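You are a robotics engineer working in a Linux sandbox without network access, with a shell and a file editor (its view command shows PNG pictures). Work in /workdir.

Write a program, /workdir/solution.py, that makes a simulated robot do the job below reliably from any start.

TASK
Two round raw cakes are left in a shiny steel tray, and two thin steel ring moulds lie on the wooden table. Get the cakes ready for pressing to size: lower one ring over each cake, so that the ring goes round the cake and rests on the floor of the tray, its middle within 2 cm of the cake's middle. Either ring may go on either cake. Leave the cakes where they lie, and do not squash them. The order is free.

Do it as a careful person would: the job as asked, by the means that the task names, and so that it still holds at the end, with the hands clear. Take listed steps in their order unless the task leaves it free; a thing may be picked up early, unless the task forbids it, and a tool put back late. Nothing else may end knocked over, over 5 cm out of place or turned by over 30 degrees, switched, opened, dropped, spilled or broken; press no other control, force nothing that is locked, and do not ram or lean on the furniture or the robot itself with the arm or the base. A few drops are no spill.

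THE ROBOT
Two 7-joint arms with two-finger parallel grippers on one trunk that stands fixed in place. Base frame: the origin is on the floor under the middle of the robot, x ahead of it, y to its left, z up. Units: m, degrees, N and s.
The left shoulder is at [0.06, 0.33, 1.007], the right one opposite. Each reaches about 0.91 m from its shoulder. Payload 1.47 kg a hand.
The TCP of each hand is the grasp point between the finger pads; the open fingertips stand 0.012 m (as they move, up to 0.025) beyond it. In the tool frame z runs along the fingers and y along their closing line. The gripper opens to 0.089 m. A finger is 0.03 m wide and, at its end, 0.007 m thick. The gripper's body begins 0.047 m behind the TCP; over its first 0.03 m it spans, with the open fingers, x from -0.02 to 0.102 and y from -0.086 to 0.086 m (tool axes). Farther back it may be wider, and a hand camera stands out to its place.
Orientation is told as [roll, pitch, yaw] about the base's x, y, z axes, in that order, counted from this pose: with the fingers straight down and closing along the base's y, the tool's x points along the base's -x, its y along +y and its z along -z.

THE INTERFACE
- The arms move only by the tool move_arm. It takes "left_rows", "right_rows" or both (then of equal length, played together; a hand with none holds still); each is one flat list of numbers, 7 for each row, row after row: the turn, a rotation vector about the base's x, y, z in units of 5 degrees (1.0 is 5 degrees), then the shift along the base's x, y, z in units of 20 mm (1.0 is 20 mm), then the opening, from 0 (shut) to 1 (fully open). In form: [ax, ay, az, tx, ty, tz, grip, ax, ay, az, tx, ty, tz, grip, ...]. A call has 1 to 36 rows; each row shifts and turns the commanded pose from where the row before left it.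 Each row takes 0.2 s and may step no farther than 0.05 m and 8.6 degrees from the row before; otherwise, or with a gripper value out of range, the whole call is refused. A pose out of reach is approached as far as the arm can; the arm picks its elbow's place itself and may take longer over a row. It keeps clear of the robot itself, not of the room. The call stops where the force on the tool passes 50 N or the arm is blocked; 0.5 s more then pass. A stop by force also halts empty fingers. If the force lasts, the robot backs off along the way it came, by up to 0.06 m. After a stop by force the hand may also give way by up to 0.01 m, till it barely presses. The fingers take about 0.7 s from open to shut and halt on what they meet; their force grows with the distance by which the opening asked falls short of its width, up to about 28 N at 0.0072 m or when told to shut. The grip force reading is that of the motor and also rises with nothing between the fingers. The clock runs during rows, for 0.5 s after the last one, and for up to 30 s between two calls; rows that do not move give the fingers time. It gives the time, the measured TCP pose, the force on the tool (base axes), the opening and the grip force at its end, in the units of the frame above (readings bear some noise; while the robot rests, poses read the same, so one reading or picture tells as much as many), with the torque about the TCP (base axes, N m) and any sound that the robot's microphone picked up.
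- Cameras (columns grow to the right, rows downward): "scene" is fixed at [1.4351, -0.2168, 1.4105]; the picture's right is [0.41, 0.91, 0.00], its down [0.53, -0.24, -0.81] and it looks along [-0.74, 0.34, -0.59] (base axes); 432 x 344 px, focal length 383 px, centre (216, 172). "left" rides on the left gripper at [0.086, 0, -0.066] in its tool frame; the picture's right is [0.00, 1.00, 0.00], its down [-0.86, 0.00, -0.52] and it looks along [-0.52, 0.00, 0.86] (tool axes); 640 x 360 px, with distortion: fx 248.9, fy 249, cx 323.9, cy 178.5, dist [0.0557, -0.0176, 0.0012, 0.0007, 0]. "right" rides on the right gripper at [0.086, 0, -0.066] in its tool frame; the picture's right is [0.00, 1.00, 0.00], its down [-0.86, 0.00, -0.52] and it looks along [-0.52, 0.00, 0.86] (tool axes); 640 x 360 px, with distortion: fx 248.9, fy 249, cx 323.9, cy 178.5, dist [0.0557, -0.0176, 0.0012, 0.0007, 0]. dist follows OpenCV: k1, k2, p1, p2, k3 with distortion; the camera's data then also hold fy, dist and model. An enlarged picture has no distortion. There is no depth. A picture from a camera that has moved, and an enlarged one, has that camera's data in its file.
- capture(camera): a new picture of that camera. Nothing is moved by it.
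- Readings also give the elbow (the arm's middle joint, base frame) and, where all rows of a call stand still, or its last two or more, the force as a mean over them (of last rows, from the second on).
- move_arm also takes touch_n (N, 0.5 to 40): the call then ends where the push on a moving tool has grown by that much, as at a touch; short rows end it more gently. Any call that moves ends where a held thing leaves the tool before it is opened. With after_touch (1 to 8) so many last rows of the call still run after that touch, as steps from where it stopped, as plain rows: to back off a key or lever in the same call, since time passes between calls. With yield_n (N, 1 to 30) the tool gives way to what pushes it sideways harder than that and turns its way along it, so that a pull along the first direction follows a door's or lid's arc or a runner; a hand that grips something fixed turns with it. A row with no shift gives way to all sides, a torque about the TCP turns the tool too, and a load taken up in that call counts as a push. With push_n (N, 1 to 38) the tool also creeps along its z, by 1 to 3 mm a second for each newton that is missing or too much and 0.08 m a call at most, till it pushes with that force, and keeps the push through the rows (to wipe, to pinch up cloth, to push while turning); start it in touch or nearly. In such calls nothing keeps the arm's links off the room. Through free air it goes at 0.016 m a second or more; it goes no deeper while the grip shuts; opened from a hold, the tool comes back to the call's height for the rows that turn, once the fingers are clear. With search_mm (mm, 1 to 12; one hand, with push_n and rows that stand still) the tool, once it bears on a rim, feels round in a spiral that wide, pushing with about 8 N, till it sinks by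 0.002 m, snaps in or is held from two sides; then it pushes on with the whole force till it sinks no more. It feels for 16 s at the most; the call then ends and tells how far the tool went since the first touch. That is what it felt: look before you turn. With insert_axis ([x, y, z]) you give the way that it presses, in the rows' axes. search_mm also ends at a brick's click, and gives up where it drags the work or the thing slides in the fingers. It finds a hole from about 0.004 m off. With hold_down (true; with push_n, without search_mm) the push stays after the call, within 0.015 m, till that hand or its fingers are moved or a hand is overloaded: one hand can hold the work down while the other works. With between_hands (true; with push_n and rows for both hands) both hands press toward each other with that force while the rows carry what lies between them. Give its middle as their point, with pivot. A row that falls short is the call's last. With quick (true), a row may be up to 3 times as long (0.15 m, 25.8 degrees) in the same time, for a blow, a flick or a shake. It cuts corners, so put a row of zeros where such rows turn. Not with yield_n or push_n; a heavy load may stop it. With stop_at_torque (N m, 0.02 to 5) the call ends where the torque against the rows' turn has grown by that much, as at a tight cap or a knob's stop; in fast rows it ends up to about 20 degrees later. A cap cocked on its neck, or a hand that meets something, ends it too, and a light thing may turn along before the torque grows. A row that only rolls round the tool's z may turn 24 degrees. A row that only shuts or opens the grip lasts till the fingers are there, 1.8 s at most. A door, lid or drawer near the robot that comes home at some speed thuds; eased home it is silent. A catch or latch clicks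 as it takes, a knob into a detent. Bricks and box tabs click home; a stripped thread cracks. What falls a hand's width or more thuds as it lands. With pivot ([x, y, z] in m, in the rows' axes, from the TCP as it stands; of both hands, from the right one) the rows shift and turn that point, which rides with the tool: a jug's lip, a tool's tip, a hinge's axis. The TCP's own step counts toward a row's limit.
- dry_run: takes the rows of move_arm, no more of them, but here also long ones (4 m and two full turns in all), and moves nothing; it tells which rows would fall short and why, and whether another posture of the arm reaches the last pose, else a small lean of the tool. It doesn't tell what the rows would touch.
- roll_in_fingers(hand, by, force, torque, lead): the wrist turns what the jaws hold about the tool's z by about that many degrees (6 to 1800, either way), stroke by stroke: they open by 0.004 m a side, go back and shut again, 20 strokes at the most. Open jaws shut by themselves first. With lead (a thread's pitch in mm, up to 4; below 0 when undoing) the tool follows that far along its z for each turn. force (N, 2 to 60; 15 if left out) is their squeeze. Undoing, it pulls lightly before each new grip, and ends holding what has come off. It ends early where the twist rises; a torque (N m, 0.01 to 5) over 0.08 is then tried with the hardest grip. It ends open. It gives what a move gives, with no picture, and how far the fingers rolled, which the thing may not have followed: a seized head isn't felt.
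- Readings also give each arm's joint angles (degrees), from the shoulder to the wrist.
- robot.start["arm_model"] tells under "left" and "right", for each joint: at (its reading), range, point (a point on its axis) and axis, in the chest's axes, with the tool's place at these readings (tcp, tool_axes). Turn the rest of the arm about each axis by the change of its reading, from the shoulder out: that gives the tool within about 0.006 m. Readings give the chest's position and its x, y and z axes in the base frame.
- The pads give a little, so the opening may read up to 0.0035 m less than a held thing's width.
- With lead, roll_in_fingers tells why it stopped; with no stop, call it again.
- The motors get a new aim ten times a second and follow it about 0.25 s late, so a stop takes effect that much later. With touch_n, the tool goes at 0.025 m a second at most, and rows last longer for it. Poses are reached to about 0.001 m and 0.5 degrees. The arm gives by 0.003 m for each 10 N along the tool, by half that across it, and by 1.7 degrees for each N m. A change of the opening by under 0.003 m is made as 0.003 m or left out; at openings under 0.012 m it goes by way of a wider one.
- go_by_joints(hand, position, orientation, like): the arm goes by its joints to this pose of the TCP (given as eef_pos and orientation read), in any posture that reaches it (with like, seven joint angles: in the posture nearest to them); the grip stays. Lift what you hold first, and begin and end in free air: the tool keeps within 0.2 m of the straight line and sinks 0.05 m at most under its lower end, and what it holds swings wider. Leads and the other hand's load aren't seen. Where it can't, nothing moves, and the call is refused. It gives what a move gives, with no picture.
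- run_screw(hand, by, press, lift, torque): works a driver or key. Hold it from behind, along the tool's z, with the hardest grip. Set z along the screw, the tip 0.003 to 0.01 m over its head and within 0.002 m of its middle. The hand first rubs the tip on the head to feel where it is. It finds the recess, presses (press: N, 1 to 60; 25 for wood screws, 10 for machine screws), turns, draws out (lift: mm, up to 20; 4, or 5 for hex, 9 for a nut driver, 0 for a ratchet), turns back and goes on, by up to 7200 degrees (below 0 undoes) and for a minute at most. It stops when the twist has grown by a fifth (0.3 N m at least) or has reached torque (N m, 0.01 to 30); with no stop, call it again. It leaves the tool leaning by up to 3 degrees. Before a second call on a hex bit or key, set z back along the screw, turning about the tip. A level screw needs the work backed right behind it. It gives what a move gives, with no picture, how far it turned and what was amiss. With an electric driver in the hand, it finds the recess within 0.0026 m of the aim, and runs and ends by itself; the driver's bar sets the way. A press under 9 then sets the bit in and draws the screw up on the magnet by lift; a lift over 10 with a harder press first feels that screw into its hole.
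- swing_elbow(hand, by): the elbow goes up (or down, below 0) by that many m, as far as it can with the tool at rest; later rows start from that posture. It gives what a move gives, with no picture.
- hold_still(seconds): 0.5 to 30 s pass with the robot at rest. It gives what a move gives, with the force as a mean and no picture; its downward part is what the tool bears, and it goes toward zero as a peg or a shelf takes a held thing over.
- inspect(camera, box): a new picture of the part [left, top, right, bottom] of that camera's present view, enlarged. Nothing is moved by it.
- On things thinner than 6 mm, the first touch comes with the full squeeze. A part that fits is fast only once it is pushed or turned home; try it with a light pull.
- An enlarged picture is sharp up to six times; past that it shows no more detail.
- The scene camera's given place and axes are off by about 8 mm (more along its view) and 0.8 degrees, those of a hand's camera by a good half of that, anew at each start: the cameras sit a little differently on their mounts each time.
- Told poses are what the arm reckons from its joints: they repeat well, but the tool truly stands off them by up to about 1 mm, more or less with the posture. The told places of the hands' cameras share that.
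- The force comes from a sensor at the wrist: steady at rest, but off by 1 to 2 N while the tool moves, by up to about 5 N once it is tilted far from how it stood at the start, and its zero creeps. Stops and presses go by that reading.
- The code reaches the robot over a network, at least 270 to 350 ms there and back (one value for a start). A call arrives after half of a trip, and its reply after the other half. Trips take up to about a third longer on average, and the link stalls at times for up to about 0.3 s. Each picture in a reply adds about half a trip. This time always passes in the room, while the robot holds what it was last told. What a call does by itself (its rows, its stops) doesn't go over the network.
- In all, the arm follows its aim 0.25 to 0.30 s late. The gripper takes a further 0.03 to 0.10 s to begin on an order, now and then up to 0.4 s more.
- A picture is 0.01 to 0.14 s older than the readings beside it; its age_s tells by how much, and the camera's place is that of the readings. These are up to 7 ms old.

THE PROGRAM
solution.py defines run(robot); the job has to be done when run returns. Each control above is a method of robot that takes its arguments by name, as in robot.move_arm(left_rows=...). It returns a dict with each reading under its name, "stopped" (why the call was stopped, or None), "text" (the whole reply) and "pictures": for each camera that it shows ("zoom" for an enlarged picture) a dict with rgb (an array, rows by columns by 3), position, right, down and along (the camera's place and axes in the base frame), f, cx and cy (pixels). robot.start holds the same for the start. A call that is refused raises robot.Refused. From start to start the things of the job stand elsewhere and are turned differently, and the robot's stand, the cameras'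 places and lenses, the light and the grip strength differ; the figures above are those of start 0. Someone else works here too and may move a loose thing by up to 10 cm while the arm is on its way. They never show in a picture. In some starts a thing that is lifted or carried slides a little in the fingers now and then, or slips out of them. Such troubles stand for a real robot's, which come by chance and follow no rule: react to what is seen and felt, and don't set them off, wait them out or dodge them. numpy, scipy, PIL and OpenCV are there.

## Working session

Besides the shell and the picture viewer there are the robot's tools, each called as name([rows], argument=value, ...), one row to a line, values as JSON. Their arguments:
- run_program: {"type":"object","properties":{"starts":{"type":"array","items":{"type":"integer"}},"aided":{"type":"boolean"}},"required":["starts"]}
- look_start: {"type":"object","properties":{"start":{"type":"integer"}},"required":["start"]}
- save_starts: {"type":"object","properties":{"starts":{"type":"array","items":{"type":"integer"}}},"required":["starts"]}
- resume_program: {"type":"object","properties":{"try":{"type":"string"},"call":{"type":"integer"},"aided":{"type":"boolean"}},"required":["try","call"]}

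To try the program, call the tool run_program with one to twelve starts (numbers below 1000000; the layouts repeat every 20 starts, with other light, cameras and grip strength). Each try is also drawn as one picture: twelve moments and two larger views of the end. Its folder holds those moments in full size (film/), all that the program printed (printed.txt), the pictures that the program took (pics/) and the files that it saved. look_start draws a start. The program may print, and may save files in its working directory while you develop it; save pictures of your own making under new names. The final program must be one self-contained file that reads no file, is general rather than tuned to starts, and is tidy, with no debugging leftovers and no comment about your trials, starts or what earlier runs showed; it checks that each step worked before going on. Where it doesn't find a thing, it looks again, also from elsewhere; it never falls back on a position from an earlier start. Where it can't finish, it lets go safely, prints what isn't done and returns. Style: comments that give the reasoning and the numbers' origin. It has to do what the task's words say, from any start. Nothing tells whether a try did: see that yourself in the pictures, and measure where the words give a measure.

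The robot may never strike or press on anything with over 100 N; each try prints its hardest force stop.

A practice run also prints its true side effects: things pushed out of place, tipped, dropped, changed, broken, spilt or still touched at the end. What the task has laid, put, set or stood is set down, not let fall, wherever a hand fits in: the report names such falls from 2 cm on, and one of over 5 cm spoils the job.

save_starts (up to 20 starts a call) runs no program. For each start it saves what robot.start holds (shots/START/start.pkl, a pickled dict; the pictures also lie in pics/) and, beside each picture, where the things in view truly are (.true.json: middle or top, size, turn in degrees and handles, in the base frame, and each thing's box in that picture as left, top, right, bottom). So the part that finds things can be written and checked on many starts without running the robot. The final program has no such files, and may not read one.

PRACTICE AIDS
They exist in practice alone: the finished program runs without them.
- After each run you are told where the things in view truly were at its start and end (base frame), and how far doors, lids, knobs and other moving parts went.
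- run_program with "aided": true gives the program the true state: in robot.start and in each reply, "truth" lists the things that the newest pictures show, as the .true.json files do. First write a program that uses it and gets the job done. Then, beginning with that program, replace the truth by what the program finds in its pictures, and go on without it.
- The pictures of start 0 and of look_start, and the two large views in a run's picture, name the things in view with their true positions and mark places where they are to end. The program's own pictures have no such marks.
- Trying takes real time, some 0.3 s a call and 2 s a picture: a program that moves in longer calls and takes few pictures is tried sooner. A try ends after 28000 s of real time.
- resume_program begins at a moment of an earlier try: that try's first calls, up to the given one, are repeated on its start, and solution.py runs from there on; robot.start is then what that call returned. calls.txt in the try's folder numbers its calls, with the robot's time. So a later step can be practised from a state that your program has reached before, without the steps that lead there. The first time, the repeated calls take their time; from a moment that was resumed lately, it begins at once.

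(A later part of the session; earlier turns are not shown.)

```bash
cd /workdir && wc -l dev/src.py && cat dev/src.py | sed -n 1,420p
```

```text
960 dev/src.py
"""Lower a steel ring mould over each of two raw cakes that lie in a tray.

The cakes lie beyond the reach of a hand that points straight down, so the hand
works leaning outward, with its camera on the upper side.  That camera then
looks straight down and sees the held ring and the cake under it in one
picture.  A ring is taken by its outside, as there is no room for a finger
between ring and cake.

Every step is checked by sight, touch or the fingers' width.  One that fails
raises a Setback: the hand lays down what it holds, the job is planned afresh,
and a ring that has slipped out is looked for and taken up again.

Lengths are in m, angles in degrees, forces in N.
"""
import itertools

import cv2
import numpy as np
from scipy.ndimage import maximum_filter
from scipy.spatial import ConvexHull
from scipy.spatial.transform import Rotation

# Sizes of the things, as measured on them.  Their places are never assumed.
RING_R, RING_WALL, RING_H = 0.0335, 0.0015, 0.014
CAKE_R, CAKE_H = 0.0265, 0.028
CAKE_WAIST = 0.013                  # height of a cake's widest section, which makes its outline
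TRAY_RIM, TRAY_FLOOR = 0.046, 0.003  # heights over the table
TABLE_HEIGHTS = np.arange(0.70, 0.83, 0.015)  # a step changes a ring's apparent size by under its wall

UP = np.array([0.0, 0.0, 1.0])


def direction(heading):
    """Level unit vector(s) for heading(s) counted from the base's x."""
    a = np.radians(heading)
    return np.stack([np.cos(a), np.sin(a), np.zeros_like(a)], axis=-1)


def heading_of(vector):
    return float(np.degrees(np.arctan2(vector[1], vector[0])))


def at_height(point, z):
    return np.array([point[0], point[1], z])


def apart(a, b):
    """Level distance between two points."""
    return float(np.hypot(a[0] - b[0], a[1] - b[1]))


def away_from(others, point, distance=RING_R):
    return all(apart(point, other) > distance for other in others)


# ---------------------------------------------------------------- seeing

class View:
    """A picture with its camera.  Colours are kept as logarithms, so that their differences
    are ratios, which shadow and exposure hardly change and a colour cast only shifts."""

    def __init__(self, picture, shift, cast):
        self.eye = np.array(picture["position"]) + shift
        self.axes = np.array([picture[k] for k in ("right", "down", "along")])
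        self.focal = picture["f"], picture.get("fy", picture["f"])
        self.centre = picture["cx"], picture["cy"]
        self.dist = picture.get("dist", np.zeros(5))
        self.cast = cast
        # A slight blur and an offset of 12 grey levels keep the grain of dark parts down.
        self.log = np.log(cv2.GaussianBlur(picture["rgb"].astype(np.float32), (0, 0), 0.7) + 12)

    def sample(self, points):
        """Log colours at an (n, m, 3) array of base-frame points; 0 outside the picture."""
        local = ((points - self.eye) @ self.axes.T).astype(np.float32)
        depth = np.maximum(local[..., 2], 1e-3)
        x, y = local[..., 0] / depth, local[..., 1] / depth
        k1, k2, p1, p2, k3 = (float(k) for k in self.dist)
        r2 = np.minimum(x * x + y * y, 3.0)  # the polynomial folds back beyond the corners
        radial = 1 + r2 * (k1 + r2 * (k2 + r2 * k3))
        u = self.focal[0] * (x * radial + 2 * p1 * x * y + p2 * (r2 + 2 * x * x)) + self.centre[0]
        v = self.focal[1] * (y * radial + 2 * p2 * x * y + p1 * (r2 + 2 * y * y)) + self.centre[1]
        return cv2.remap(self.log, u.astype(np.float32), v.astype(np.float32), cv2.INTER_LINEAR,
                         borderMode=cv2.BORDER_CONSTANT)

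    def pixel_size(self, point):
        return float((point - self.eye) @ self.axes[2]) / self.focal[0]

    def plan(self, z):
        """The picture redrawn on the level plane at z, where round things have
        their true size: the grid's points, their log colours and the cell size."""
        height = self.eye[2] - z
        middle = self.eye + self.axes[2] * height / -self.axes[2, 2]
        cell = float(np.clip(height / self.focal[0], 0.0007, 0.0015))
        steps = np.arange(-1.1 * height, 1.1 * height, cell)  # 48 degrees to each side
        x, y = np.meshgrid(middle[0] + steps, middle[1] + steps)
        points = np.dstack([x, y, np.full_like(x, z)])
        return points, self.sample(points), cell

    def warmth(self, log):
        """Red over green and green over blue, with the cast taken out."""
        return np.moveaxis(-np.diff(log - self.cast), -1, 0)

    def is_wood(self, log):
        """Both are about 0.28 on wood; the first is near 0 on steel, floor and dough, the second on pink things."""
        red, green = self.warmth(log)
        return (red > 0.15) & (green > 0.07)


def yellowness(log):
    """About 0.3 on dough, 0.05 on steel and under 0.1 on wood."""
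    return log[..., 1] - log[..., 2] - np.abs(log[..., 0] - log[..., 1])


def arc_means(image, cell, circles):
    """For every grid point, weighted sums of the image's means along twelve arcs of the
    circles round it; circles holds (radius, weight) pairs."""
    half = int(max(r for r, _ in circles) / cell) + 2
    dy, dx = np.mgrid[-half:half + 1, -half:half + 1]
    sector = (np.arctan2(dy, dx) / (2 * np.pi) * 12 % 12).astype(int)
    means = []
    for k in range(12):
        kernel = np.zeros(dx.shape, np.float32)
        for radius, weight in circles:
            arc = np.maximum(1 - np.abs(np.hypot(dx, dy) - radius / cell), 0) * (sector == k)
            kernel += weight * arc / arc.sum()
        means.append(cv2.filter2D(image, -1, kernel))
    return np.array(means)


def peaks(score, points, cell, least):
    """Local maxima of at least that score, as (score, point), the best first."""
    top = (score >= least) & (score == maximum_filter(score, int(0.04 / cell)))
    return sorted(zip(score[top], points[top]), key=lambda found: -found[0])


def spot_rings(view, support, on_wood=False):
    """Rings that lie at that height, as (score, middle of the top rim).  The rim is a thin line
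    that stands out most in blue.  Dividing by the local contrast keeps seeds and crumbs from
    passing for it, and only the weaker two thirds of the arcs count, so that it must go all round."""
    points, log, cell = view.plan(support + RING_H)
    blue = log[..., 2] - cv2.GaussianBlur(log[..., 2], (0, 0), 0.004 / cell)
    blue /= np.sqrt(cv2.GaussianBlur(blue * blue, (0, 0), 0.008 / cell)) + 0.03
    mid, side = RING_R - RING_WALL / 2, max(2.5 * cell, 0.002)
    ridge = arc_means(blue, cell, [(mid, 1.0), (mid - side, -0.5), (mid + side, -0.5)])
    score = np.sort(ridge, axis=0)[1:9].mean(axis=0)
    if on_wood:
        width = int(RING_R / cell)
        score *= cv2.blur(view.is_wood(log).astype(np.float32), (width, width)) > 0.5
    return peaks(score, points, cell, 0.8)  # a ring scores about 2, clutter up to 0.6


def spot_level_ring(views, support, known):
    """Middle and axis of a ring, other than the known ones, that lies about level at that height; or None."""
    spots = [spot for view in views for spot in spot_rings(view, support) if away_from(known, spot[1])]
    return (max(spots, key=lambda spot: spot[0])[1] - RING_H / 2 * UP, UP) if spots else None


def spot_cakes(view, floor):
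    """Cakes as (score, middle): smooth discs that are yellower than what lies all round them,
    or brighter where the picture is too bright for colour.  Dough that lies on wood is no cake."""
    points, log, cell = view.plan(floor + CAKE_WAIST)
    circles = [(0.6 * CAKE_R, 0.5), (0.85 * CAKE_R, 0.5), (1.2 * CAKE_R, -0.5), (1.4 * CAKE_R, -0.5)]
    green = log[..., 1]
    brighter = 0.2 * np.tanh(2 * arc_means(green, cell, circles)) * (green > np.log(230))
    step = np.maximum(arc_means(yellowness(log), cell, circles), brighter)
    score = np.sort(step, axis=0)[1:7].mean(axis=0)
    disc, around = (int(CAKE_R / cell),) * 2, (int(2.6 * CAKE_R / cell),) * 2
    score *= cv2.blur(np.abs(green - cv2.medianBlur(green, 5)), disc) < 0.025
    score *= cv2.blur((view.is_wood(log) | (green == 0)).astype(np.float32), around) < 0.15
    return peaks(score, points, cell, 0.04)


def climb(score, spans, steps, tracks=6):
    """The offsets within the spans that score best, and that score.  The best few
    points of a coarse grid are each followed uphill in ever finer steps."""
    steps = np.array(steps, float)
    grid = np.array(list(itertools.product(*(np.arange(-s, s + d / 2, d) for s, d in zip(spans, steps)))))
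    coarse = np.concatenate([score(part) for part in np.array_split(grid, len(grid) // 1000 + 1)])
    best = grid[np.argsort(coarse)[-tracks:]]
    around = np.array(list(itertools.product((-1, 0, 1), repeat=len(steps)))) * steps
    for scale in (0.5, 0.5, 0.5, 0.25, 0.25, 0.25, 0.12, 0.12):
        tries = best[:, None] + around * scale
        scores = score(tries.reshape(-1, len(steps))).reshape(len(best), -1)
        best = tries[np.arange(len(best)), scores.argmax(axis=1)]
    return best[scores.max(axis=1).argmax()], float(scores.max())


SPOKES = direction(np.arange(72) * 5.0)


def along_arcs(values):
    """Means over 24 short arcs of values that were taken along the spokes."""
    return values.reshape(len(values), 24, 3, *values.shape[2:]).mean(axis=2)


def edge_strength(one_side, other_side):
    """Size of a colour step on each arc, in plain grey levels, since logarithms would draw a
    blurred edge to its dark side.  The root lets many faint arcs outweigh a few strong ones."""
    step = along_arcs(np.exp(one_side) - np.exp(other_side)) / 100
    return np.sqrt(np.linalg.norm(step, axis=-1) + 0.02)


def fit_ring(view, guess, slack, hinge=None):
    """Fit a ring near a guess of its top rim's middle; its known size gives its distance.
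    slack says how far off the guess may be: to the picture's right, down it and along the sight.
    A held ring may also have tipped about the hinge, the fingers' closing line, by a fourth slack.
    Returns that middle and the tip in degrees, or None if no ring is there."""
    sight = (guess - view.eye) / np.linalg.norm(guess - view.eye)
    across = np.cross(sight, view.axes[0])
    frame = np.array([view.axes[0], across / np.linalg.norm(across), sight])
    pixel = view.pixel_size(guess)

    def score(offsets):
        middle = (guess + offsets[:, :3] @ frame)[:, None]
        spokes, axis, doubt = SPOKES[None], UP, 0
        if hinge is not None:
            tip = Rotation.from_rotvec(offsets[:, 3:] * hinge, degrees=True).as_matrix()
            spokes, axis = SPOKES @ tip.transpose(0, 2, 1), tip[:, None, :, 2]
            doubt = 0.001 * np.minimum(np.abs(offsets[:, 3]), 15)  # where the edges are faint, level is likeliest

        def circle(centre, radius):
            return view.sample(centre + radius * spokes)

        def edge(centre, radius):
            return edge_strength(circle(centre, radius + 0.7 * pixel), circle(centre, radius - 0.7 * pixel))

        rim = edge(middle, RING_R).mean(axis=1) + edge(middle, RING_R - RING_WALL).mean(axis=1)
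        # The rim is mostly brighter than both its sides, which tells its two edges apart.
        mid, side = RING_R - RING_WALL / 2, RING_WALL / 2 + 1.5 * pixel
        on, inside, outside = (along_arcs(circle(middle, mid + d)[..., 2]) for d in (0, -side, side))
        line = np.sqrt(np.maximum(on - np.maximum(inside, outside), 0) + 0.02).mean(axis=1)
        # The lower edge shows only where the camera looks at the wall's inside.
        foot = middle - RING_H * axis
        shown = along_arcs(((foot + RING_R * spokes - view.eye) * spokes).sum(axis=-1)) > 0.015
        lower = (edge(foot, RING_R - RING_WALL) * shown).sum(axis=1) / np.maximum(shown.sum(axis=1), 1)
        return (rim + line + 0.5 * lower) / 3.5 - doubt

    # The steps are about a pixel wide, or move the rim by that much.
    best, clear = climb(score, slack, (0.0007, 0.0007, 0.003) if hinge is None else (0.0007, 0.0007, 0.002, 3))
    # A ring's edges score 0.4 to 0.9; wood grain, shadows and seeds 0.2 to 0.3.
    return (guess + best[:3] @ frame, float(best[3:].sum())) if clear > 0.35 else None


def fit_leaning_ring(views, near, support, flat_rings):
    """Search within 8 cm of a point for a ring that leans on something.  Its wall shows as a band
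    of one even colour with an edge to each side, and its rim as a light line; two views tell
    which way it leans.  Returns its middle and its axis, or None."""
    # Brightness and two hues; the hues count more, as they differ less.
    channels = np.array([[0.33, 0.33, 0.33], [1.4, -1.4, 0], [-0.7, -0.7, 1.4]], np.float32).T
    gap = 0.0015  # about two pixels: how far to each side of an edge its colours are taken

    def contrast(difference):
        size = np.linalg.norm(difference @ channels, axis=-1)
        return size / (size + 0.15)  # levels off, so that no few strong edges decide

    def pose(guesses):
        """A guess is a shift in x and y and a level rotation vector; the ring's low edge is on the support."""
        turn = Rotation.from_rotvec(guesses[:, 2:] @ np.eye(2, 3), degrees=True).as_matrix()
        tilt = np.radians(np.hypot(guesses[:, 2], guesses[:, 3]))
        z = support + RING_R * np.sin(tilt) + RING_H / 2 * np.cos(tilt)
        return np.column_stack([near[:2] + guesses[:, :2], z]), turn, np.degrees(tilt)

    def score(guesses):
        middle, turn, tilt = pose(guesses)
        # On a cake a ring leans by about 22 degrees, on the tray's wall by 40 to 60; it may also stand upright.
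        likely = (tilt > 12) & (tilt < 66) | (np.abs(tilt - 88) < 5)
        for ring in flat_rings:
            likely &= np.hypot(*(middle - ring)[:, :2].T) > RING_R
        spokes, axis, arcs = SPOKES[::2] @ turn.transpose(0, 2, 1), turn[:, None, :, 2], []
        wall = middle[:, None] + (RING_R - RING_WALL / 2) * spokes
        for view in views:
            across = np.cross(wall - view.eye, np.cross(axis, spokes))
            across /= np.linalg.norm(across, axis=-1, keepdims=True)
            half = sum(size / 2 * np.abs((across * way).sum(axis=-1, keepdims=True))
                       for size, way in ((RING_H, axis), (RING_WALL, spokes)))
            on, off = (np.array([view.sample(wall + d * across), view.sample(wall - d * across)])
                       for d in (np.maximum(half - gap, 0), half + gap))
            colour = on.mean(axis=(0, 2))
            likely &= (off[..., 0] > 0).all(axis=(0, 2)) & ~view.is_wood(colour)
            band = contrast(on - off).min(axis=0) - contrast(on - colour[:, None]).mean(axis=0)
            # Steel with wood to both sides is the surest sign, and all that tells an upright ring from a tray's rim.
            on_wood = view.is_wood(off).all(axis=0) & ~view.is_wood(on).any(axis=0)
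            on_wood &= (yellowness(colour) < 0.2)[:, None]
            band = np.maximum(np.where(tilt[:, None] < 66, band, -0.3), np.where(on_wood, 0.6, -1))
            rim, *sides = (view.sample(wall + RING_H / 2 * axis + d * across)[..., 2] for d in (0, -0.0025, 0.0025))
            line = np.maximum(rim - np.maximum(*sides), 0)
            arcs.append((band + 0.3 * line / (line + 0.05)).reshape(len(wall), 12, -1).mean(axis=2))
        # Each arc counts by its better view, since glare or a finger may hide it in the other.
        return np.where(likely, np.max(arcs, axis=0).mean(axis=1), -1)

    best, clear = climb(score, (0.08, 0.08, 90, 90), (0.004, 0.004, 10, 10), tracks=60)
    middle, turn, _ = pose(best[None])
    return (middle[0], turn[0, :, 2]) if clear > 0.22 else None  # a ring scores 0.23 to 0.6, a tray's wall 0.15


def fit_cake(view, guess):
    """Fit a circle to a cake's outline near the guess.  Returns its middle, or None if the outline is not
    a cake's: a mirror image in the tray's wall is 4 mm or more smaller, a glint is not yellow all round."""
    def sides(offsets, gap):
        middle, radius = (guess + offsets * [1, 1, 0])[:, None], CAKE_R + offsets[:, 2, None, None]
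        inside, outside = (view.sample(middle + (radius + d) * SPOKES) for d in (-gap, gap))
        # Colour bleeds into the dark gap between cake and ring; 50 more grey levels mute it there.
        inner, outer = (yellowness(np.log(np.exp(side) + 50)) for side in (inside, outside))
        return inside, outside, along_arcs(inner - outer)

    def score(offsets):
        # A hand-made cake is out of round by about 1 mm, so the step is taken across that much.
        inside, outside, yellower = sides(offsets, 0.001)
        return (np.sqrt(np.maximum(yellower, 0) + 0.008) + 0.26 * edge_strength(inside, outside)).mean(axis=1)

    best, _ = climb(score, (0.006, 0.006, 0.003), (0.001, 0.001, 0.001))
    yellow_share = (sides(best[None], 0.002)[2] > 0.045).mean()
    return guess + best * [1, 1, 0] if yellow_share > 0.72 and best[2] > -0.0035 else None


def largest_patch(mask):
    count, labels, stats, _ = cv2.connectedComponentsWithStats(mask.astype(np.uint8))
    return labels == 1 + stats[1:, cv2.CC_STAT_AREA].argmax() if count > 1 else mask


def inside_by(outline, points):
    """How far points lie inside a convex outline."""
    return -(points[..., :2] @ outline.equations[:, :2].T + outline.equations[:, 2]).max(axis=-1)


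def obstacles(view, table, outline):
    """Points on the edges of whatever stands on the table, seen as breaks in the wood."""
    points, log, cell = view.plan(table)
    # Deep shadow has no colour and a glint on the wood is pale: both count as bare table.
    bare = (view.warmth(log)[0] > 0.10) | (log.max(axis=2) < np.log(60))
    gap = np.ones((int(0.008 / cell),) * 2, np.uint8)  # closes the rings, which are dealt with apart
    bare = largest_patch(cv2.morphologyEx(bare.astype(np.uint8), cv2.MORPH_CLOSE, gap)).astype(np.uint8)
    edge = points[cv2.dilate(bare, np.ones((3, 3), np.uint8)) > bare]
    right, down, along = ((edge - view.eye) @ view.axes.T).T
    behind_fingers = (down > 0.1 * along) & (np.abs(right) > 0.3 * along)
    edge = edge[(inside_by(outline, edge) > 0.02) & ~behind_fingers]
    # An edge as high as the tray's rim truly lies nearer to the camera than it seems.
    return np.vstack([edge, edge + (view.eye - edge) * TRAY_RIM / (view.eye[2] - table)])


# ---------------------------------------------------------------- moving

FULL_OPENING = 0.089
# 8 mm short of the ring gives the full squeeze, yet fingers that lose it halt clear of a cake.
RING_OPENING = 2 * RING_R - 0.008
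LEAN = 31.0                  # the hand camera's own slant: at this lean it looks straight down
LEANS = (LEAN, 36.0, 41.0)   # each step adds 15 mm of reach; past these the hand's back nears the tray's rim
TRAVEL = 0.10                # the TCP's height over the table that clears the tray by 3 cm
CREEP = 0.001                # a row's step for 5 mm a second, which gives a cake time to part from a ring
FINGERS_DOWN = np.diag([-1.0, 1.0, -1.0])      # the tool's axes at orientation [0, 0, 0]
CAMERA_IN_TOOL = np.array([0.086, 0.0, -0.066])
# From the arm's model: an elbow 40 degrees out keeps the shoulder from coming straight,
# where its joints would spin off to their limits.  It suits either arm.
ELBOW_OUT = [-70, 42, 110, 130, -60, 50, 40]


class Setback(Exception):
    """A step did not work; the message says how."""


def leaning(heading, lean):
    """Tool axes with the fingers leaning toward the heading and the camera on the upper side."""
    ahead, a = direction(heading), np.radians(lean)
    x, z = np.cos(a) * ahead + np.sin(a) * UP, np.sin(a) * ahead - np.cos(a) * UP
    return np.column_stack([x, np.cross(z, x), z])


def turned(axes, about, degrees):
    return Rotation.from_rotvec(about * degrees, degrees=True).as_matrix() @ axes


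def turn_between(start, end):
    return Rotation.from_matrix(end @ start.T).as_rotvec(degrees=True)


def fingertip_drop(opening, axes):
    """How far the lowest corner of a 30 mm wide fingertip lies under the TCP.  The fingers swing
    on 55 mm links, which carries the tips from 12 mm beyond the TCP (open) to 25 mm (shut)."""
    aside = 0.0355 - (FULL_OPENING - opening) / 2
    beyond = np.sqrt(0.055 ** 2 - aside ** 2) - 0.030
    return beyond * abs(axes[2, 2]) + 0.015 * abs(axes[2, 0])


class Hand:
    """One arm with its gripper and camera."""

    def __init__(self, robot, side):
        self.robot, self.side = robot, side
        self.shoulder = np.add(robot.start["chest position"], robot.start["arm_model"][side]["point"][0])
        self.outward = 1 if side == "left" else -1
        self.mount = np.zeros(3)  # what the camera's told place is off by, in tool axes
        self.cast = np.zeros(3)   # the log colour that grey has in its pictures, less its green
        self.calibrated = False
        self.opening = FULL_OPENING
        self.read(robot.start)
        self.aim = self.pos, self.axes

    def read(self, reply):
        self.pos = np.array(reply[self.side + "_eef_pos"])
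        angles = reply[self.side + "_orientation"]
        self.axes = Rotation.from_euler("xyz", angles, degrees=True).as_matrix() @ FINGERS_DOWN
        self.width = reply[self.side + "_width"]

    def look(self):
        return View(self.robot.capture(camera=self.side)["pictures"][self.side], self.axes @ self.mount, self.cast)

    def measure_cast(self):
        """From high over the table a picture is mostly floor and steel, so its median hue is that of grey."""
        log = self.look().log
        self.cast = np.median(log - log[..., 1:2], axis=(0, 1))

    def holds_ring(self):
        return self.opening < FULL_OPENING and abs(self.width - 2 * RING_R) < 0.004

    def load(self):
        """The downward force on the resting tool, as a mean that is steady enough to weigh by."""
        return -self.robot.hold_still(seconds=1.0)[self.side + "_wrist_force"][2]

    def heading_to(self, point):
        return heading_of(point - self.shoulder)
```

```bash
cd /workdir && sed -n 420,700p dev/src.py
```

```text
        return heading_of(point - self.shoulder)

    def reaches(self, pos, axes):
        """From the arm's model: the wrist lies 0.247 behind the TCP and 0.076 off
        the tool's axis, and the stretched arm spans 0.649, of which 9 mm are spared."""
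        gap = self.shoulder - (pos - 0.247 * axes[:, 2])
        along = gap @ axes[:, 2]
        return np.hypot(along, np.sqrt(gap @ gap - along ** 2) - 0.076) < 0.640

    def send(self, pos, axes, step, touch=None):
        """One straight move in rows of that length; returns why it stopped, or None.  Rows count
        from the last aim, so that is tracked; the measured pose strays from it by 1 mm."""
        had_ring = self.holds_ring()
        shift, turn = pos - self.aim[0], turn_between(self.aim[1], axes)
        count = int(max(1, np.ceil(np.linalg.norm(shift) / step), np.ceil(np.linalg.norm(turn) / 8)))
        row = [float(v) for v in (*turn / count / 5, *shift / count / 0.02, self.opening / FULL_OPENING)]
        stopped = None
        while count and not stopped:
            rows = min(count, 36)
            count -= rows
            reply = self.robot.move_arm(**{self.side + "_rows": row * rows}, **({"touch_n": touch} if touch else {}))
            self.read(reply)
            stopped = reply["stopped"]
        miss, twist = self.pos - pos, turn_between(axes, self.axes)
        trust = 1.0 if stopped or np.linalg.norm(miss) > 0.003 or np.linalg.norm(twist) > 1.5 else 0.25
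        self.aim = pos + trust * miss, turned(axes, twist, trust)
        if had_ring and self.opening < FULL_OPENING and not self.holds_ring():
            raise Setback("the ring slipped out of the fingers")
        return stopped

    def go(self, pos, axes=None, step=0.04):
        """Move through free air, and make sure of having arrived."""
        axes = self.aim[1] if axes is None else axes
        for _ in range(3):
            stopped = self.send(pos, axes, step)
            if stopped:
                raise Setback(f"the {self.side} arm {stopped}")
            if np.linalg.norm(self.pos - pos) < 0.003 and np.linalg.norm(turn_between(axes, self.axes)) < 1.5:
                return
        raise Setback(f"the {self.side} arm falls short of {np.round(pos, 3)}")

    def feel_toward(self, pos, step):
        """Move until something is touched; tells whether it was.  3 N is just over the sensor's error."""
        return self.send(pos, self.aim[1], step, touch=3.0) is not None

    def set_opening(self, opening):
        self.opening = opening
        self.send(*self.aim, step=1.0)

    def shut_on_ring(self):
        self.set_opening(RING_OPENING)
        if not self.holds_ring():
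            raise Setback("the fingers did not shut on the ring")

    def rise_to(self, z, slack=0.005, step=0.02):
        if self.pos[2] < z - 0.005:
            self.send(at_height(self.aim[0], z), self.aim[1], step)
        if self.pos[2] < z - slack:
            raise Setback(f"the {self.side} arm cannot rise")

    def pose_over(self, point, z):
        """The pose that puts the camera at height z over a point, or as near to that as is in reach."""
        heading = self.heading_to(point)
        axes = leaning(heading, LEAN)
        pos = at_height(point, z) - axes @ CAMERA_IN_TOOL
        while not self.reaches(pos, axes) and apart(pos, self.shoulder) > 0.3:
            pos = pos - 0.01 * direction(heading)
        return pos, axes

    def look_from_over(self, point, z):
        self.go(*self.pose_over(point, z))
        return self.look()

    def unfold(self, point, z):
        """Take up the working posture anew, since the elbow creeps upward from move to move."""
        pos, axes = self.pose_over(point, z)
        self.rise_to(pos[2], slack=0.15)  # still high enough for the 5 cm that a move by joints may sink
        angles = Rotation.from_matrix(axes @ FINGERS_DOWN).as_euler("xyz", degrees=True)
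        try:
            self.read(self.robot.go_by_joints(hand=self.side, position=pos.tolist(),
                                              orientation=angles.tolist(), like=ELBOW_OUT))
            self.aim = self.pos, self.axes
        except self.robot.Refused:
            self.go(pos, axes)

    def park(self):
        """Wait above shoulder height on the hand's own side, out of the other arm's way and sight."""
        self.rise_to(self.shoulder[2] - 0.05)
        self.go(self.shoulder + [0.33, 0.09 * self.outward, 0.11])


# ---------------------------------------------------------------- the job

# Camera places that cover what the arms can reach, the middle first.  From 1.2 m a
# picture spans about 1.1 by 0.6 m of a table, and a ring is still 38 pixels wide.
SURVEY = np.array([(0.50, -0.08, 1.20), (0.68, 0.02, 1.20), (0.72, -0.12, 1.08), (0.62, 0.12, 1.08),
                   (0.40, 0.04, 1.10), (0.55, -0.30, 1.15)])
MOVED_AT_MOST = 0.12  # another person may move a thing by 0.10


class Job:
    def __init__(self, robot):
        self.hands = [Hand(robot, "right"), Hand(robot, "left")]
        self.hand = self.hands[0]
        self.table = None       # height of the table's top
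        self.outline = None     # its convex outline
        self.walls = None       # edges of what stands on it
        self.cakes = []
        self.loose = []         # rings that lie flat and are still to be placed, by their top rims' middles
        self.placed = []        # rings that have been set down round a cake
        self.put_back = None    # place and tool axes for laying the held ring down again
        self.free_spots = []    # where rings have been lifted off the table, each with the hand's heading
        self.lost_at = None     # where the fingers last parted from a ring that was not in its place
        self.searches = 0       # how often it has been looked for there
        self.attempts = []      # where the hand has set out to take a ring
        self.regrips = 0
        self.dead_ends = 0      # setbacks that trying again is unlikely to mend

    @property
    def floor(self):
        return self.table + TRAY_FLOOR

    def ring_missing(self):
        return len(self.loose) + len(self.placed) < 2

    def take_over(self, hand):
        """Make that hand ready for work, with the other one out of the way."""
        next(other for other in self.hands if other is not hand).park()
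        self.hand = hand
        hand.unfold(SURVEY[0], SURVEY[0][2])
        hand.measure_cast()

    # ---- finding things

    def look_closely_at(self, point):
        self.hand.rise_to(self.table + TRAVEL)
        return self.hand.look_from_over(point, self.table + 0.22)

    def loose_rings(self, view):
        """Rings that lie flat on the table or on the tray's floor, other than those placed.  Until the
        camera is calibrated the table's height is only good to 2 cm, so more heights are tried."""
        offsets = (0.0, TRAY_FLOOR) if self.hand.calibrated else np.arange(-0.02, 0.021, 0.005)
        spots = [spot for offset in offsets for spot in spot_rings(view, self.table + offset)]
        rings = []
        for _, point in sorted(spots, key=lambda spot: -spot[0]):
            # A ring that is off a cake's middle by more than its play cannot lie flat, though it may look so.
            askew = any(0.006 < apart(cake, point) < RING_R + CAKE_R - 0.004 for cake in self.cakes)
            if away_from(rings + self.placed, point) and inside_by(self.outline, point) > -0.01 and not askew:
                rings.append(point)
        return rings

    def note_rings(self, view, sure_within=0.0):
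        """Add the loose rings that a view shows, and forget those that it would have had to show.
        There are only two, so one that turns up in a new place also displaces an old note."""
        seen = self.loose_rings(view)
        remembered = [ring for ring in self.loose if away_from(seen, ring) and apart(ring, view.eye) > sure_within]
        self.loose = (seen + remembered)[:2 - len(self.placed)]

    def survey(self):
        """Look over the table from one place after another, until both cakes and both rings are found."""
        self.loose, views, wood, refuted = [], [], [], []
        for count, place in enumerate(SURVEY, 1):
            views.append(self.hand.look_from_over(place, place[2]))
            if self.table is None:
                # The height at which a ring on wood has its true size is the table's.
                spots = [(score, z) for z in TABLE_HEIGHTS for score, _ in spot_rings(views[-1], z, on_wood=True)]
                self.table = max(spots)[1] if spots else None
            if self.table is None or count < 2:  # one view may be spoilt by glare or the fingers
                continue
            fresh = views[len(wood):]
            for view in fresh:
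                points, log, _ = view.plan(self.table)
                wood.append(points[largest_patch(view.is_wood(log))][:, :2])
            self.outline = ConvexHull(np.vstack(wood))
            self.walls = np.vstack([obstacles(view, self.table, self.outline) for view in views])
            for view in fresh:
                self.note_rings(view)
            spots = [spot for view in fresh for spot in spot_cakes(view, self.floor)]
            for _, point in sorted(spots, key=lambda spot: -spot[0])[:6]:
                if (len(self.cakes) < 2 and inside_by(self.outline, point) > CAKE_R
                        and away_from(self.cakes + refuted, point, 1.5 * CAKE_R)):
                    cake = self.cake_in(self.look_closely_at(point), point, 0.03, self.cakes)
                    (refuted if cake is None else self.cakes).append(point if cake is None else cake)
            if len(self.cakes) == 2 and not self.ring_missing():
                return
        self.dead_ends += 1

    def find_lost_ring(self):
        """A ring that has slipped out mostly lies flat, but it may lean on the tray's wall or on a cake,
        or be balanced on the tray's rim.  The arm runs on for some 5 cm after a slip, so the search
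        begins behind the hand; each further search crosses that place in another direction."""
        ahead = direction(self.hand.heading_to(self.lost_at) + 120 * self.searches)
        self.searches += 1
        for along in (-0.03, -0.13, 0.07):
            near, views = self.lost_at + along * ahead, []
            for shift in (0.02, -0.04):
                views.append(self.look_closely_at(near + shift * ahead))
                self.note_rings(views[-1])
                if not self.ring_missing():
                    return
            known = self.loose + self.placed
            fit = (spot_level_ring(views, self.table + TRAY_RIM, known)
                   or fit_leaning_ring(views, near, self.table + TRAY_FLOOR / 2, known)
                   or spot_level_ring(views, self.floor + 0.003, known))  # only just caught on a cake's shoulder
            if fit is not None and self.lay_flat(*fit):
                self.note_rings(self.look_closely_at(self.put_back[0]))
                if self.ring_missing():
                    raise Setback("the fallen ring does not lie flat yet")
                return

    def cake_in(self, view, near, within, others):
        """The cake in a close view that lies nearest to where it is expected, or None."""
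        spots = [point for _, point in spot_cakes(view, self.floor)] + [at_height(near, self.floor + CAKE_WAIST)]
        for point in sorted(spots, key=lambda spot: apart(spot, near)):
            if apart(point, near) < within and away_from(others, point, 1.5 * CAKE_R):
                cake = fit_cake(view, point)
                if cake is not None:
                    return cake
        return None

    def track_cake(self, view, near):
        """Measure anew the cake that lay nearest to a point."""
        self.cakes.sort(key=lambda cake: apart(cake, near))
        cake = self.cake_in(view, self.cakes.pop(0), MOVED_AT_MOST, self.cakes)
        if cake is None:
            raise Setback("a cake is not to be seen where it lay")
        self.cakes.append(cake)
        return cake

    def check_placed(self, ring):
        """Make sure that a placed ring lies round its cake and flat on the tray's
        floor; returns how far their middles are apart."""
        view = self.look_closely_at(ring)
        cake = self.track_cake(view, ring)
        seat = at_height(cake, self.floor + RING_H)
        fit = fit_ring(view, seat, (0.009, 0.009, 0.012))
        # A ring that is caught on the cake's shoulder has its middle 7 mm or more too high.
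        if fit is None or abs(fit[0][2] - seat[2]) > 0.005:
            self.placed = [other for other in self.placed if other is not ring]
            self.lost_at = ring
            raise Setback("a ring is not seen lying round its cake")
        return apart(fit[0], cake)

    def measure_ring(self, near, within):
        """Take a picture and fit the loose ring that lies within that distance of a point."""
        view = self.hand.look()
        spots = [ring for ring in self.loose_rings(view) if apart(ring, near) < within]
        fit = fit_ring(view, min(spots, key=lambda ring: apart(ring, near)) if spots else near, (0.002, 0.002, 0.009))
        if fit is None:
            raise Setback("the ring is no longer where it lay")
        return fit[0]

    def measure_held(self, view, in_tool, most_tip=15):
        """The held ring's place and tip, given its last place in tool axes; it may have slid down."""
        hand = self.hand
        guess = hand.pos + hand.axes @ in_tool - 0.003 * UP
        fit = fit_ring(view, guess, (0.0021, 0.007, 0.010, most_tip), hand.axes[:, 1])
        if fit is None:
            raise Setback("the ring is not to be seen in the fingers")
        return fit

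    def calibrate(self, ring, axes):
        """The camera sits up to 1 cm off its told place.  Swing the hand about the ring: that
        error swings with it while the ring stays put, which tells the two apart."""
        hand = self.hand
        offset = axes.T @ (UP * (TRAVEL - RING_H))
        ahead = np.cross(UP, axes[:, 1])
        seen, poses = [], []
        for about, degrees in ((UP, 30), (ahead, 20), (UP, -30), (ahead, -20), (UP, 0)):
            swung = turned(axes, about, degrees)
            if hand.reaches(ring + swung @ offset, swung):
                hand.go(ring + swung @ offset, swung)
                seen.append(self.measure_ring(ring, 0.025))
                poses.append(hand.axes)
        # ring = seen + pose @ error, for each pose; a weak pull toward no error keeps it well posed.
        matrix = np.vstack([np.hstack([np.eye(3), -pose]) for pose in poses] + [0.1 * np.eye(6)[3:]])
        target = np.concatenate(seen + [np.zeros(3)])
        solution = np.linalg.lstsq(matrix, target, rcond=None)[0]
        if np.abs(matrix @ solution - target).max() > 0.003:  # thrice the arm's own error
            raise Setback("the ring moved while the camera was being calibrated")
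        hand.mount += solution[3:]
```

```bash
cd /workdir && sed -n 700,960p dev/src.py
```

```text
        hand.mount += solution[3:]
        hand.calibrated = True
        if not self.free_spots:  # no touch has measured the table yet
            self.table = solution[2] - RING_H
        return solution[:3]

    # ---- planning

    def clear_axes(self, hand, target, lean, walls):
        """The tool axes, in reach at a ring or cake, that leave the open fingers most room.
        None if there are none, or if a finger would come down on another ring or a cake."""
        others = [p for p in self.loose + self.cakes if apart(p, target) > CAKE_R]
        natural, best = hand.heading_to(target), (-np.inf, None)
        for swing in range(-60, 61, 4):
            axes, ahead = leaning(natural + swing, lean), direction(natural + swing)

            def room(points, back, inner, outer):
                """Distance to the ground under the fingers, negative within it."""
                offset = np.reshape(points, (-1, 3)) - target
                along, aside = offset @ ahead, np.abs(offset @ axes[:, 1])
                out = np.array([np.maximum(-back - along, along - 0.022), np.maximum(inner - aside, aside - outer)])
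                distance = np.where((out < 0).all(axis=0), out.max(axis=0), np.hypot(*np.maximum(out, 0)))
                return distance.min(initial=1.0)

            # The leaning fingers spread back and outward with height: first their extent at
            # a ring's height, then at the tray rim's.  A wall must not come between them either.
            to_things, to_walls = room(others, 0.016, RING_R, 0.054) - RING_R, room(walls, 0.04, -1.0, 0.075)
            tips = target + np.outer((-0.048, 0.048), axes[:, 1])
            if (to_things > 0 and inside_by(self.outline, tips).max() > 0.012  # one tip must find the table
                    and all(hand.reaches(at_height(target + 0.012 * ahead, self.table + z), axes)
                            for z in (0.02, TRAVEL))):
                # More than 3 cm of room gains nothing, and a swing of 10 degrees has to win 1 mm.
                merit = min(2 * to_things, to_walls, 0.03) - 0.0001 * abs(swing)
                best = max(best, (merit, axes), key=lambda choice: choice[0])
        return best[1]

    def plan_transfer(self):
        """Hand, lean, ring and cake: the working hand, the least lean and the shortest way that will do.
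        A ring that has given trouble where it lies comes last, as the other may be in its way."""
        bare = [cake for cake in self.cakes if away_from(self.placed, cake)]
        if not bare or not self.loose:
            raise Setback("no loose ring is found" if bare else "no bare cake is found")
        pairs = sorted(itertools.product(self.loose, bare),
                       key=lambda pair: (sum(apart(pair[0], place) < 0.02 for place in self.attempts), apart(*pair)))
        hands = sorted(self.hands, key=lambda hand: hand is not self.hand)
        for hand, pair, lean in itertools.product(hands, pairs, LEANS):
            if all(self.clear_axes(hand, target, lean, self.walls) is not None for target in pair):
                return hand, lean, *pair
        self.loose = []
        self.dead_ends += 1
        raise Setback("no hand can take a ring to a cake")

    # ---- doing

    def grip_ring(self, ring, lean):
        """Take the ring that lies at or near that place; returns its place in tool axes."""
        hand = self.hand
        # From a little behind the ring, the fingers hide none of its surroundings.
        view = hand.look_from_over(ring - 0.04 * direction(hand.heading_to(ring)), self.table + 0.30)
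        self.note_rings(view, sure_within=0.12)
        if away_from(self.loose, ring, 0.02):
            raise Setback("the ring has been moved")
        ring = min(self.loose, key=lambda other: apart(other, ring))
        walls = obstacles(view, self.table, self.outline)
        axes = self.clear_axes(hand, ring, lean, walls)
        if axes is None:
            raise Setback("the fingers have no room at the ring")
        # The tray's rim overhangs its foot by 3 cm, so a ring may lie partly under it.  The hand
        # then comes and goes on a slant, from as far back as gives the ring 1 cm of room.
        ways_back = [d * np.cross(axes[:, 1], UP) for d in np.arange(0, 0.041, 0.005)]
        neighbours = [other + RING_R * SPOKES for other in self.loose if other is not ring]
        edges = np.vstack([walls, *neighbours])[:, :2]
        back = max(ways_back, key=lambda way: np.hypot(*(edges - (ring + way)[:2]).T).min(initial=RING_R + 0.01))
        hand.go(at_height(ring + back, self.table + TRAVEL), axes)
        ring = self.measure_ring(ring, 0.02)
        if not hand.calibrated:
            ring = self.calibrate(ring, axes)
            self.take_over(hand)  # the swinging upsets the posture, and the plan gains from the truer camera
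            return self.grip_ring(ring, lean)

        # The ring may be moved at any time: look again just above it, and once more around it.
        open_drop = fingertip_drop(FULL_OPENING, axes)
        if hand.feel_toward(ring + back + (open_drop + 0.015) * UP, 0.005):
            raise Setback("something is in the fingers' way")
        ring = self.measure_ring(ring, 0.008)
        touched = hand.feel_toward(ring + (open_drop - RING_H - 0.008) * UP, 0.002)
        ring = self.measure_ring(ring, 0.008)
        support = hand.pos[2] - open_drop
        error = support + RING_H - ring[2]
        if not touched or abs(error) > 0.007:  # half a ring's height
            raise Setback("the fingertips did not come down beside the ring")
        # The touch is a better measure of height than the camera, so it corrects that.
        hand.mount += hand.axes.T @ (error * UP)
        ring = ring + error * UP
        if not self.free_spots or support < self.table + TRAY_FLOOR / 2:
            self.table = support
            self.free_spots.append((ring + back, heading_of(axes[:, 2])))

        # The tips end 1 mm over the table, for the deepest hold on the low wall.
        hand.go(at_height(ring, support + fingertip_drop(2 * RING_R, axes) + 0.001), axes)
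        self.loose = [other for other in self.loose if apart(other, ring) > RING_R]
        self.put_back = ring + back, axes
        hand.shut_on_ring()
        return hand.axes.T @ (ring - hand.pos) * [1, 0, 1]  # shutting centres it between the fingers

    def lift_ring(self, in_tool):
        """Lift the ring over the height of the tray's rim, with 12 mm to spare for a slide.  A ring
        that has slid hangs by its last few mm, so it is better taken afresh, up to three times."""
        hand = self.hand
        clear = self.table + TRAY_RIM + 0.012 + RING_H
        hand.go(at_height(self.put_back[0], hand.aim[0][2] + 0.02), step=0.01)  # out from under any overhang
        hand.rise_to(clear - (hand.axes @ in_tool)[2])
        # Tipped by 45 degrees a ring has the outline of a level one, so the fit has to try that too.
        may_regrip = self.regrips < 3
        ring, tip = self.measure_held(hand.look(), in_tool, most_tip=54 if may_regrip else 15)
        slid = np.linalg.norm(ring - hand.pos - hand.axes @ in_tool)
        if may_regrip and (slid > 0.0035 or abs(tip) > 8):
            self.regrips += 1
            raise Setback("the ring has shifted in the fingers")
        return hand.axes.T @ (ring - hand.pos), clear

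    def set_ring(self, cake, in_tool, height, lean):
        """Carry the ring to a cake, with its top at that height, and lower it round the cake."""
        hand = self.hand
        for _ in range(3):  # follows a cake that has been moved
            expected = cake
            axes = self.clear_axes(hand, expected, lean, self.walls)
            if axes is None:
                raise Setback("the cake lies out of the hand's reach")
            # From 7 cm short of the cake the camera sees all of it past the ring, and the
            # ring comes over it low, so that it could not fall on it from a height.
            short = at_height(expected, height) - 0.07 * np.cross(UP, axes[:, 1])
            hand.go(short - axes @ in_tool, axes, step=0.03)
            view = hand.look()
            cake = self.track_cake(view, expected)
            if apart(cake, expected) < 0.012:
                break
        ring, tip = self.measure_held(view, in_tool)

        # Ring and cake are measured in one picture, so the camera's errors cancel.  The ring has
        # 5 mm of play to each side; it goes down only once it is within 2 mm of the middle.
        above = self.floor + CAKE_H + 0.006 + RING_H
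        for _ in range(6):
            in_tool = hand.axes.T @ (ring - hand.pos)
            if abs(tip) > 5:
                axes = turned(axes, axes[:, 1], -tip)
            hand.rise_to(above - (axes @ in_tool)[2], step=CREEP)
            hand.go(at_height(cake, above) - axes @ in_tool, axes, step=0.02)
            view = hand.look()
            cake = self.track_cake(view, cake)
            ring, tip = self.measure_held(view, in_tool)
            if apart(ring, cake) > 0.002 or abs(tip) > 8:
                continue
            # At 6 mm a second, the arm's lag adds too little to the touch to dent a cake.
            in_tool = hand.axes.T @ (ring - hand.pos)
            hand.feel_toward(at_height(cake, self.floor + RING_H - 0.005) - hand.axes @ in_tool, 0.0012)
            ring, tip = self.measure_held(hand.look(), in_tool + hand.axes.T @ (0.003 * UP))
            if ring[2] - RING_H < self.floor + 0.004:
                hand.set_opening(FULL_OPENING)
                self.placed.append(ring)
                return
        raise Setback("the ring would not go down round the cake")

    def lay_flat(self, middle, axis):
        """Take a leaning ring by the ends of its level diameter, and lay it on the table.
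        Returns whether it was in reach."""
        hand = self.hand
        tilt = np.arccos(axis[2])
        downhill = direction(heading_of(axis) if tilt > 0 else hand.heading_to(middle))
        support = max(self.floor, middle[2] - RING_R * np.sin(tilt) - RING_H / 2 * np.cos(tilt))
        outward = np.sign(downhill @ (middle - hand.shoulder))  # 1 if the far side is the low one
        # A steep hand passes the tray's rim best; leaning or swinging it is for reach.
        for swing, lean in itertools.product((0, -20, 20), (15.0, *LEANS)):
            axes = leaning(heading_of(outward * downhill) + swing, lean)
            # The pads reach 7 mm past the ring's middle and keep 6 mm off what it leans on.
            pos = middle + 0.006 * downhill - 0.012 * axes[:, 2]
            pos[2] = max(pos[2], support + fingertip_drop(2 * RING_R, axes) + 0.001)
            over = at_height(pos, self.table + TRAVEL)
            if hand.reaches(pos, axes) and hand.reaches(over, axes):
                break
        else:
            return False
        hand.go(over, axes)
        if hand.feel_toward(pos, 0.002):
            raise Setback("something is in the fingers' way")
        # A change of lean levels the ring as far as the hand stays clear of the table.
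        level = np.clip(lean + outward * np.degrees(tilt), 0, LEANS[-1])
        place, heading = max(self.free_spots[::-1], key=lambda spot: away_from(self.loose, spot[0], 3 * RING_R))
        self.put_back = place, leaning(heading, level)
        unladen = hand.load()
        hand.shut_on_ring()
        if not away_from(self.cakes, middle, RING_R + CAKE_R):
            # A ring that has fallen on a cake may be stuck in it.  The ring weighs 0.3 N, a cake 0.6 N more.
            hand.rise_to(pos[2] + 0.02, step=CREEP)
            if hand.load() > unladen + 0.6:
                hand.feel_toward(pos, CREEP)
                hand.set_opening(FULL_OPENING)
                self.dead_ends += 1
                raise Setback("a cake clings to the fallen ring")
        self.let_go()
        return True

    def let_go(self):
        """Lay a ring that is still held down again, open the fingers and rise clear."""
        hand = self.hand
        if hand.holds_ring():
            place, axes = self.put_back
            try:
                if apart(hand.pos, place) > 0.01:
                    hand.rise_to(self.table + TRAVEL)
                    hand.go(at_height(place, self.table + TRAVEL), axes, step=0.03)
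                hand.feel_toward(at_height(place, self.table + fingertip_drop(2 * RING_R, axes) - 0.004), 0.003)
            except Setback as setback:
                print(f"Setback: {setback}.")
        if hand.opening < FULL_OPENING:
            self.lost_at, self.searches = hand.pos, 0
            hand.set_opening(FULL_OPENING)
        if self.table is not None:
            hand.rise_to(self.table + TRAVEL)

    def advance(self):
        """Bring one more ring to its cake; returns whether the job is then done."""
        if self.ring_missing() and self.lost_at is not None:
            self.find_lost_ring()
        if self.ring_missing() or len(self.cakes) < 2:
            self.survey()
        if len(self.placed) < 2:
            hand, lean, ring, cake = self.plan_transfer()
            if hand is not self.hand:
                self.take_over(hand)
            self.attempts.append(ring)
            self.set_ring(cake, *self.lift_ring(self.grip_ring(ring, lean)), lean)
        if len(self.cakes) < len(self.placed):
            raise Setback("a cake is not found")
        gaps = [1000 * self.check_placed(ring) for ring in self.placed[::-1]]
        if len(gaps) == 2:
            print(f"Both rings lie round their cakes, {gaps[0]:.0f} and {gaps[1]:.0f} mm off the middle.")
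        return len(gaps) == 2


def run(robot):
    job = Job(robot)
    done = False
    for _ in range(24):  # two rounds do the job; the rest are for setbacks
        try:
            job.let_go()
            job.take_over(job.hand)
            done = job.advance()
        except (Setback, robot.Refused) as setback:
            print(f"Setback: {setback}.")
        if done or job.dead_ends >= 3:
            break
    try:
        job.let_go()
        job.hand.rise_to(job.hand.shoulder[2], slack=0.1)
    except (Setback, robot.Refused) as setback:
        print(f"Not done: the hand is not raised clear, as {setback}.")
    if len(job.placed) < 2:
        print(f"Not done: {2 - len(job.placed)} of the 2 cakes are still without a ring.")
    elif not done:
        print("Not done: both rings are set down, but the last look did not confirm that they lie right.")
```

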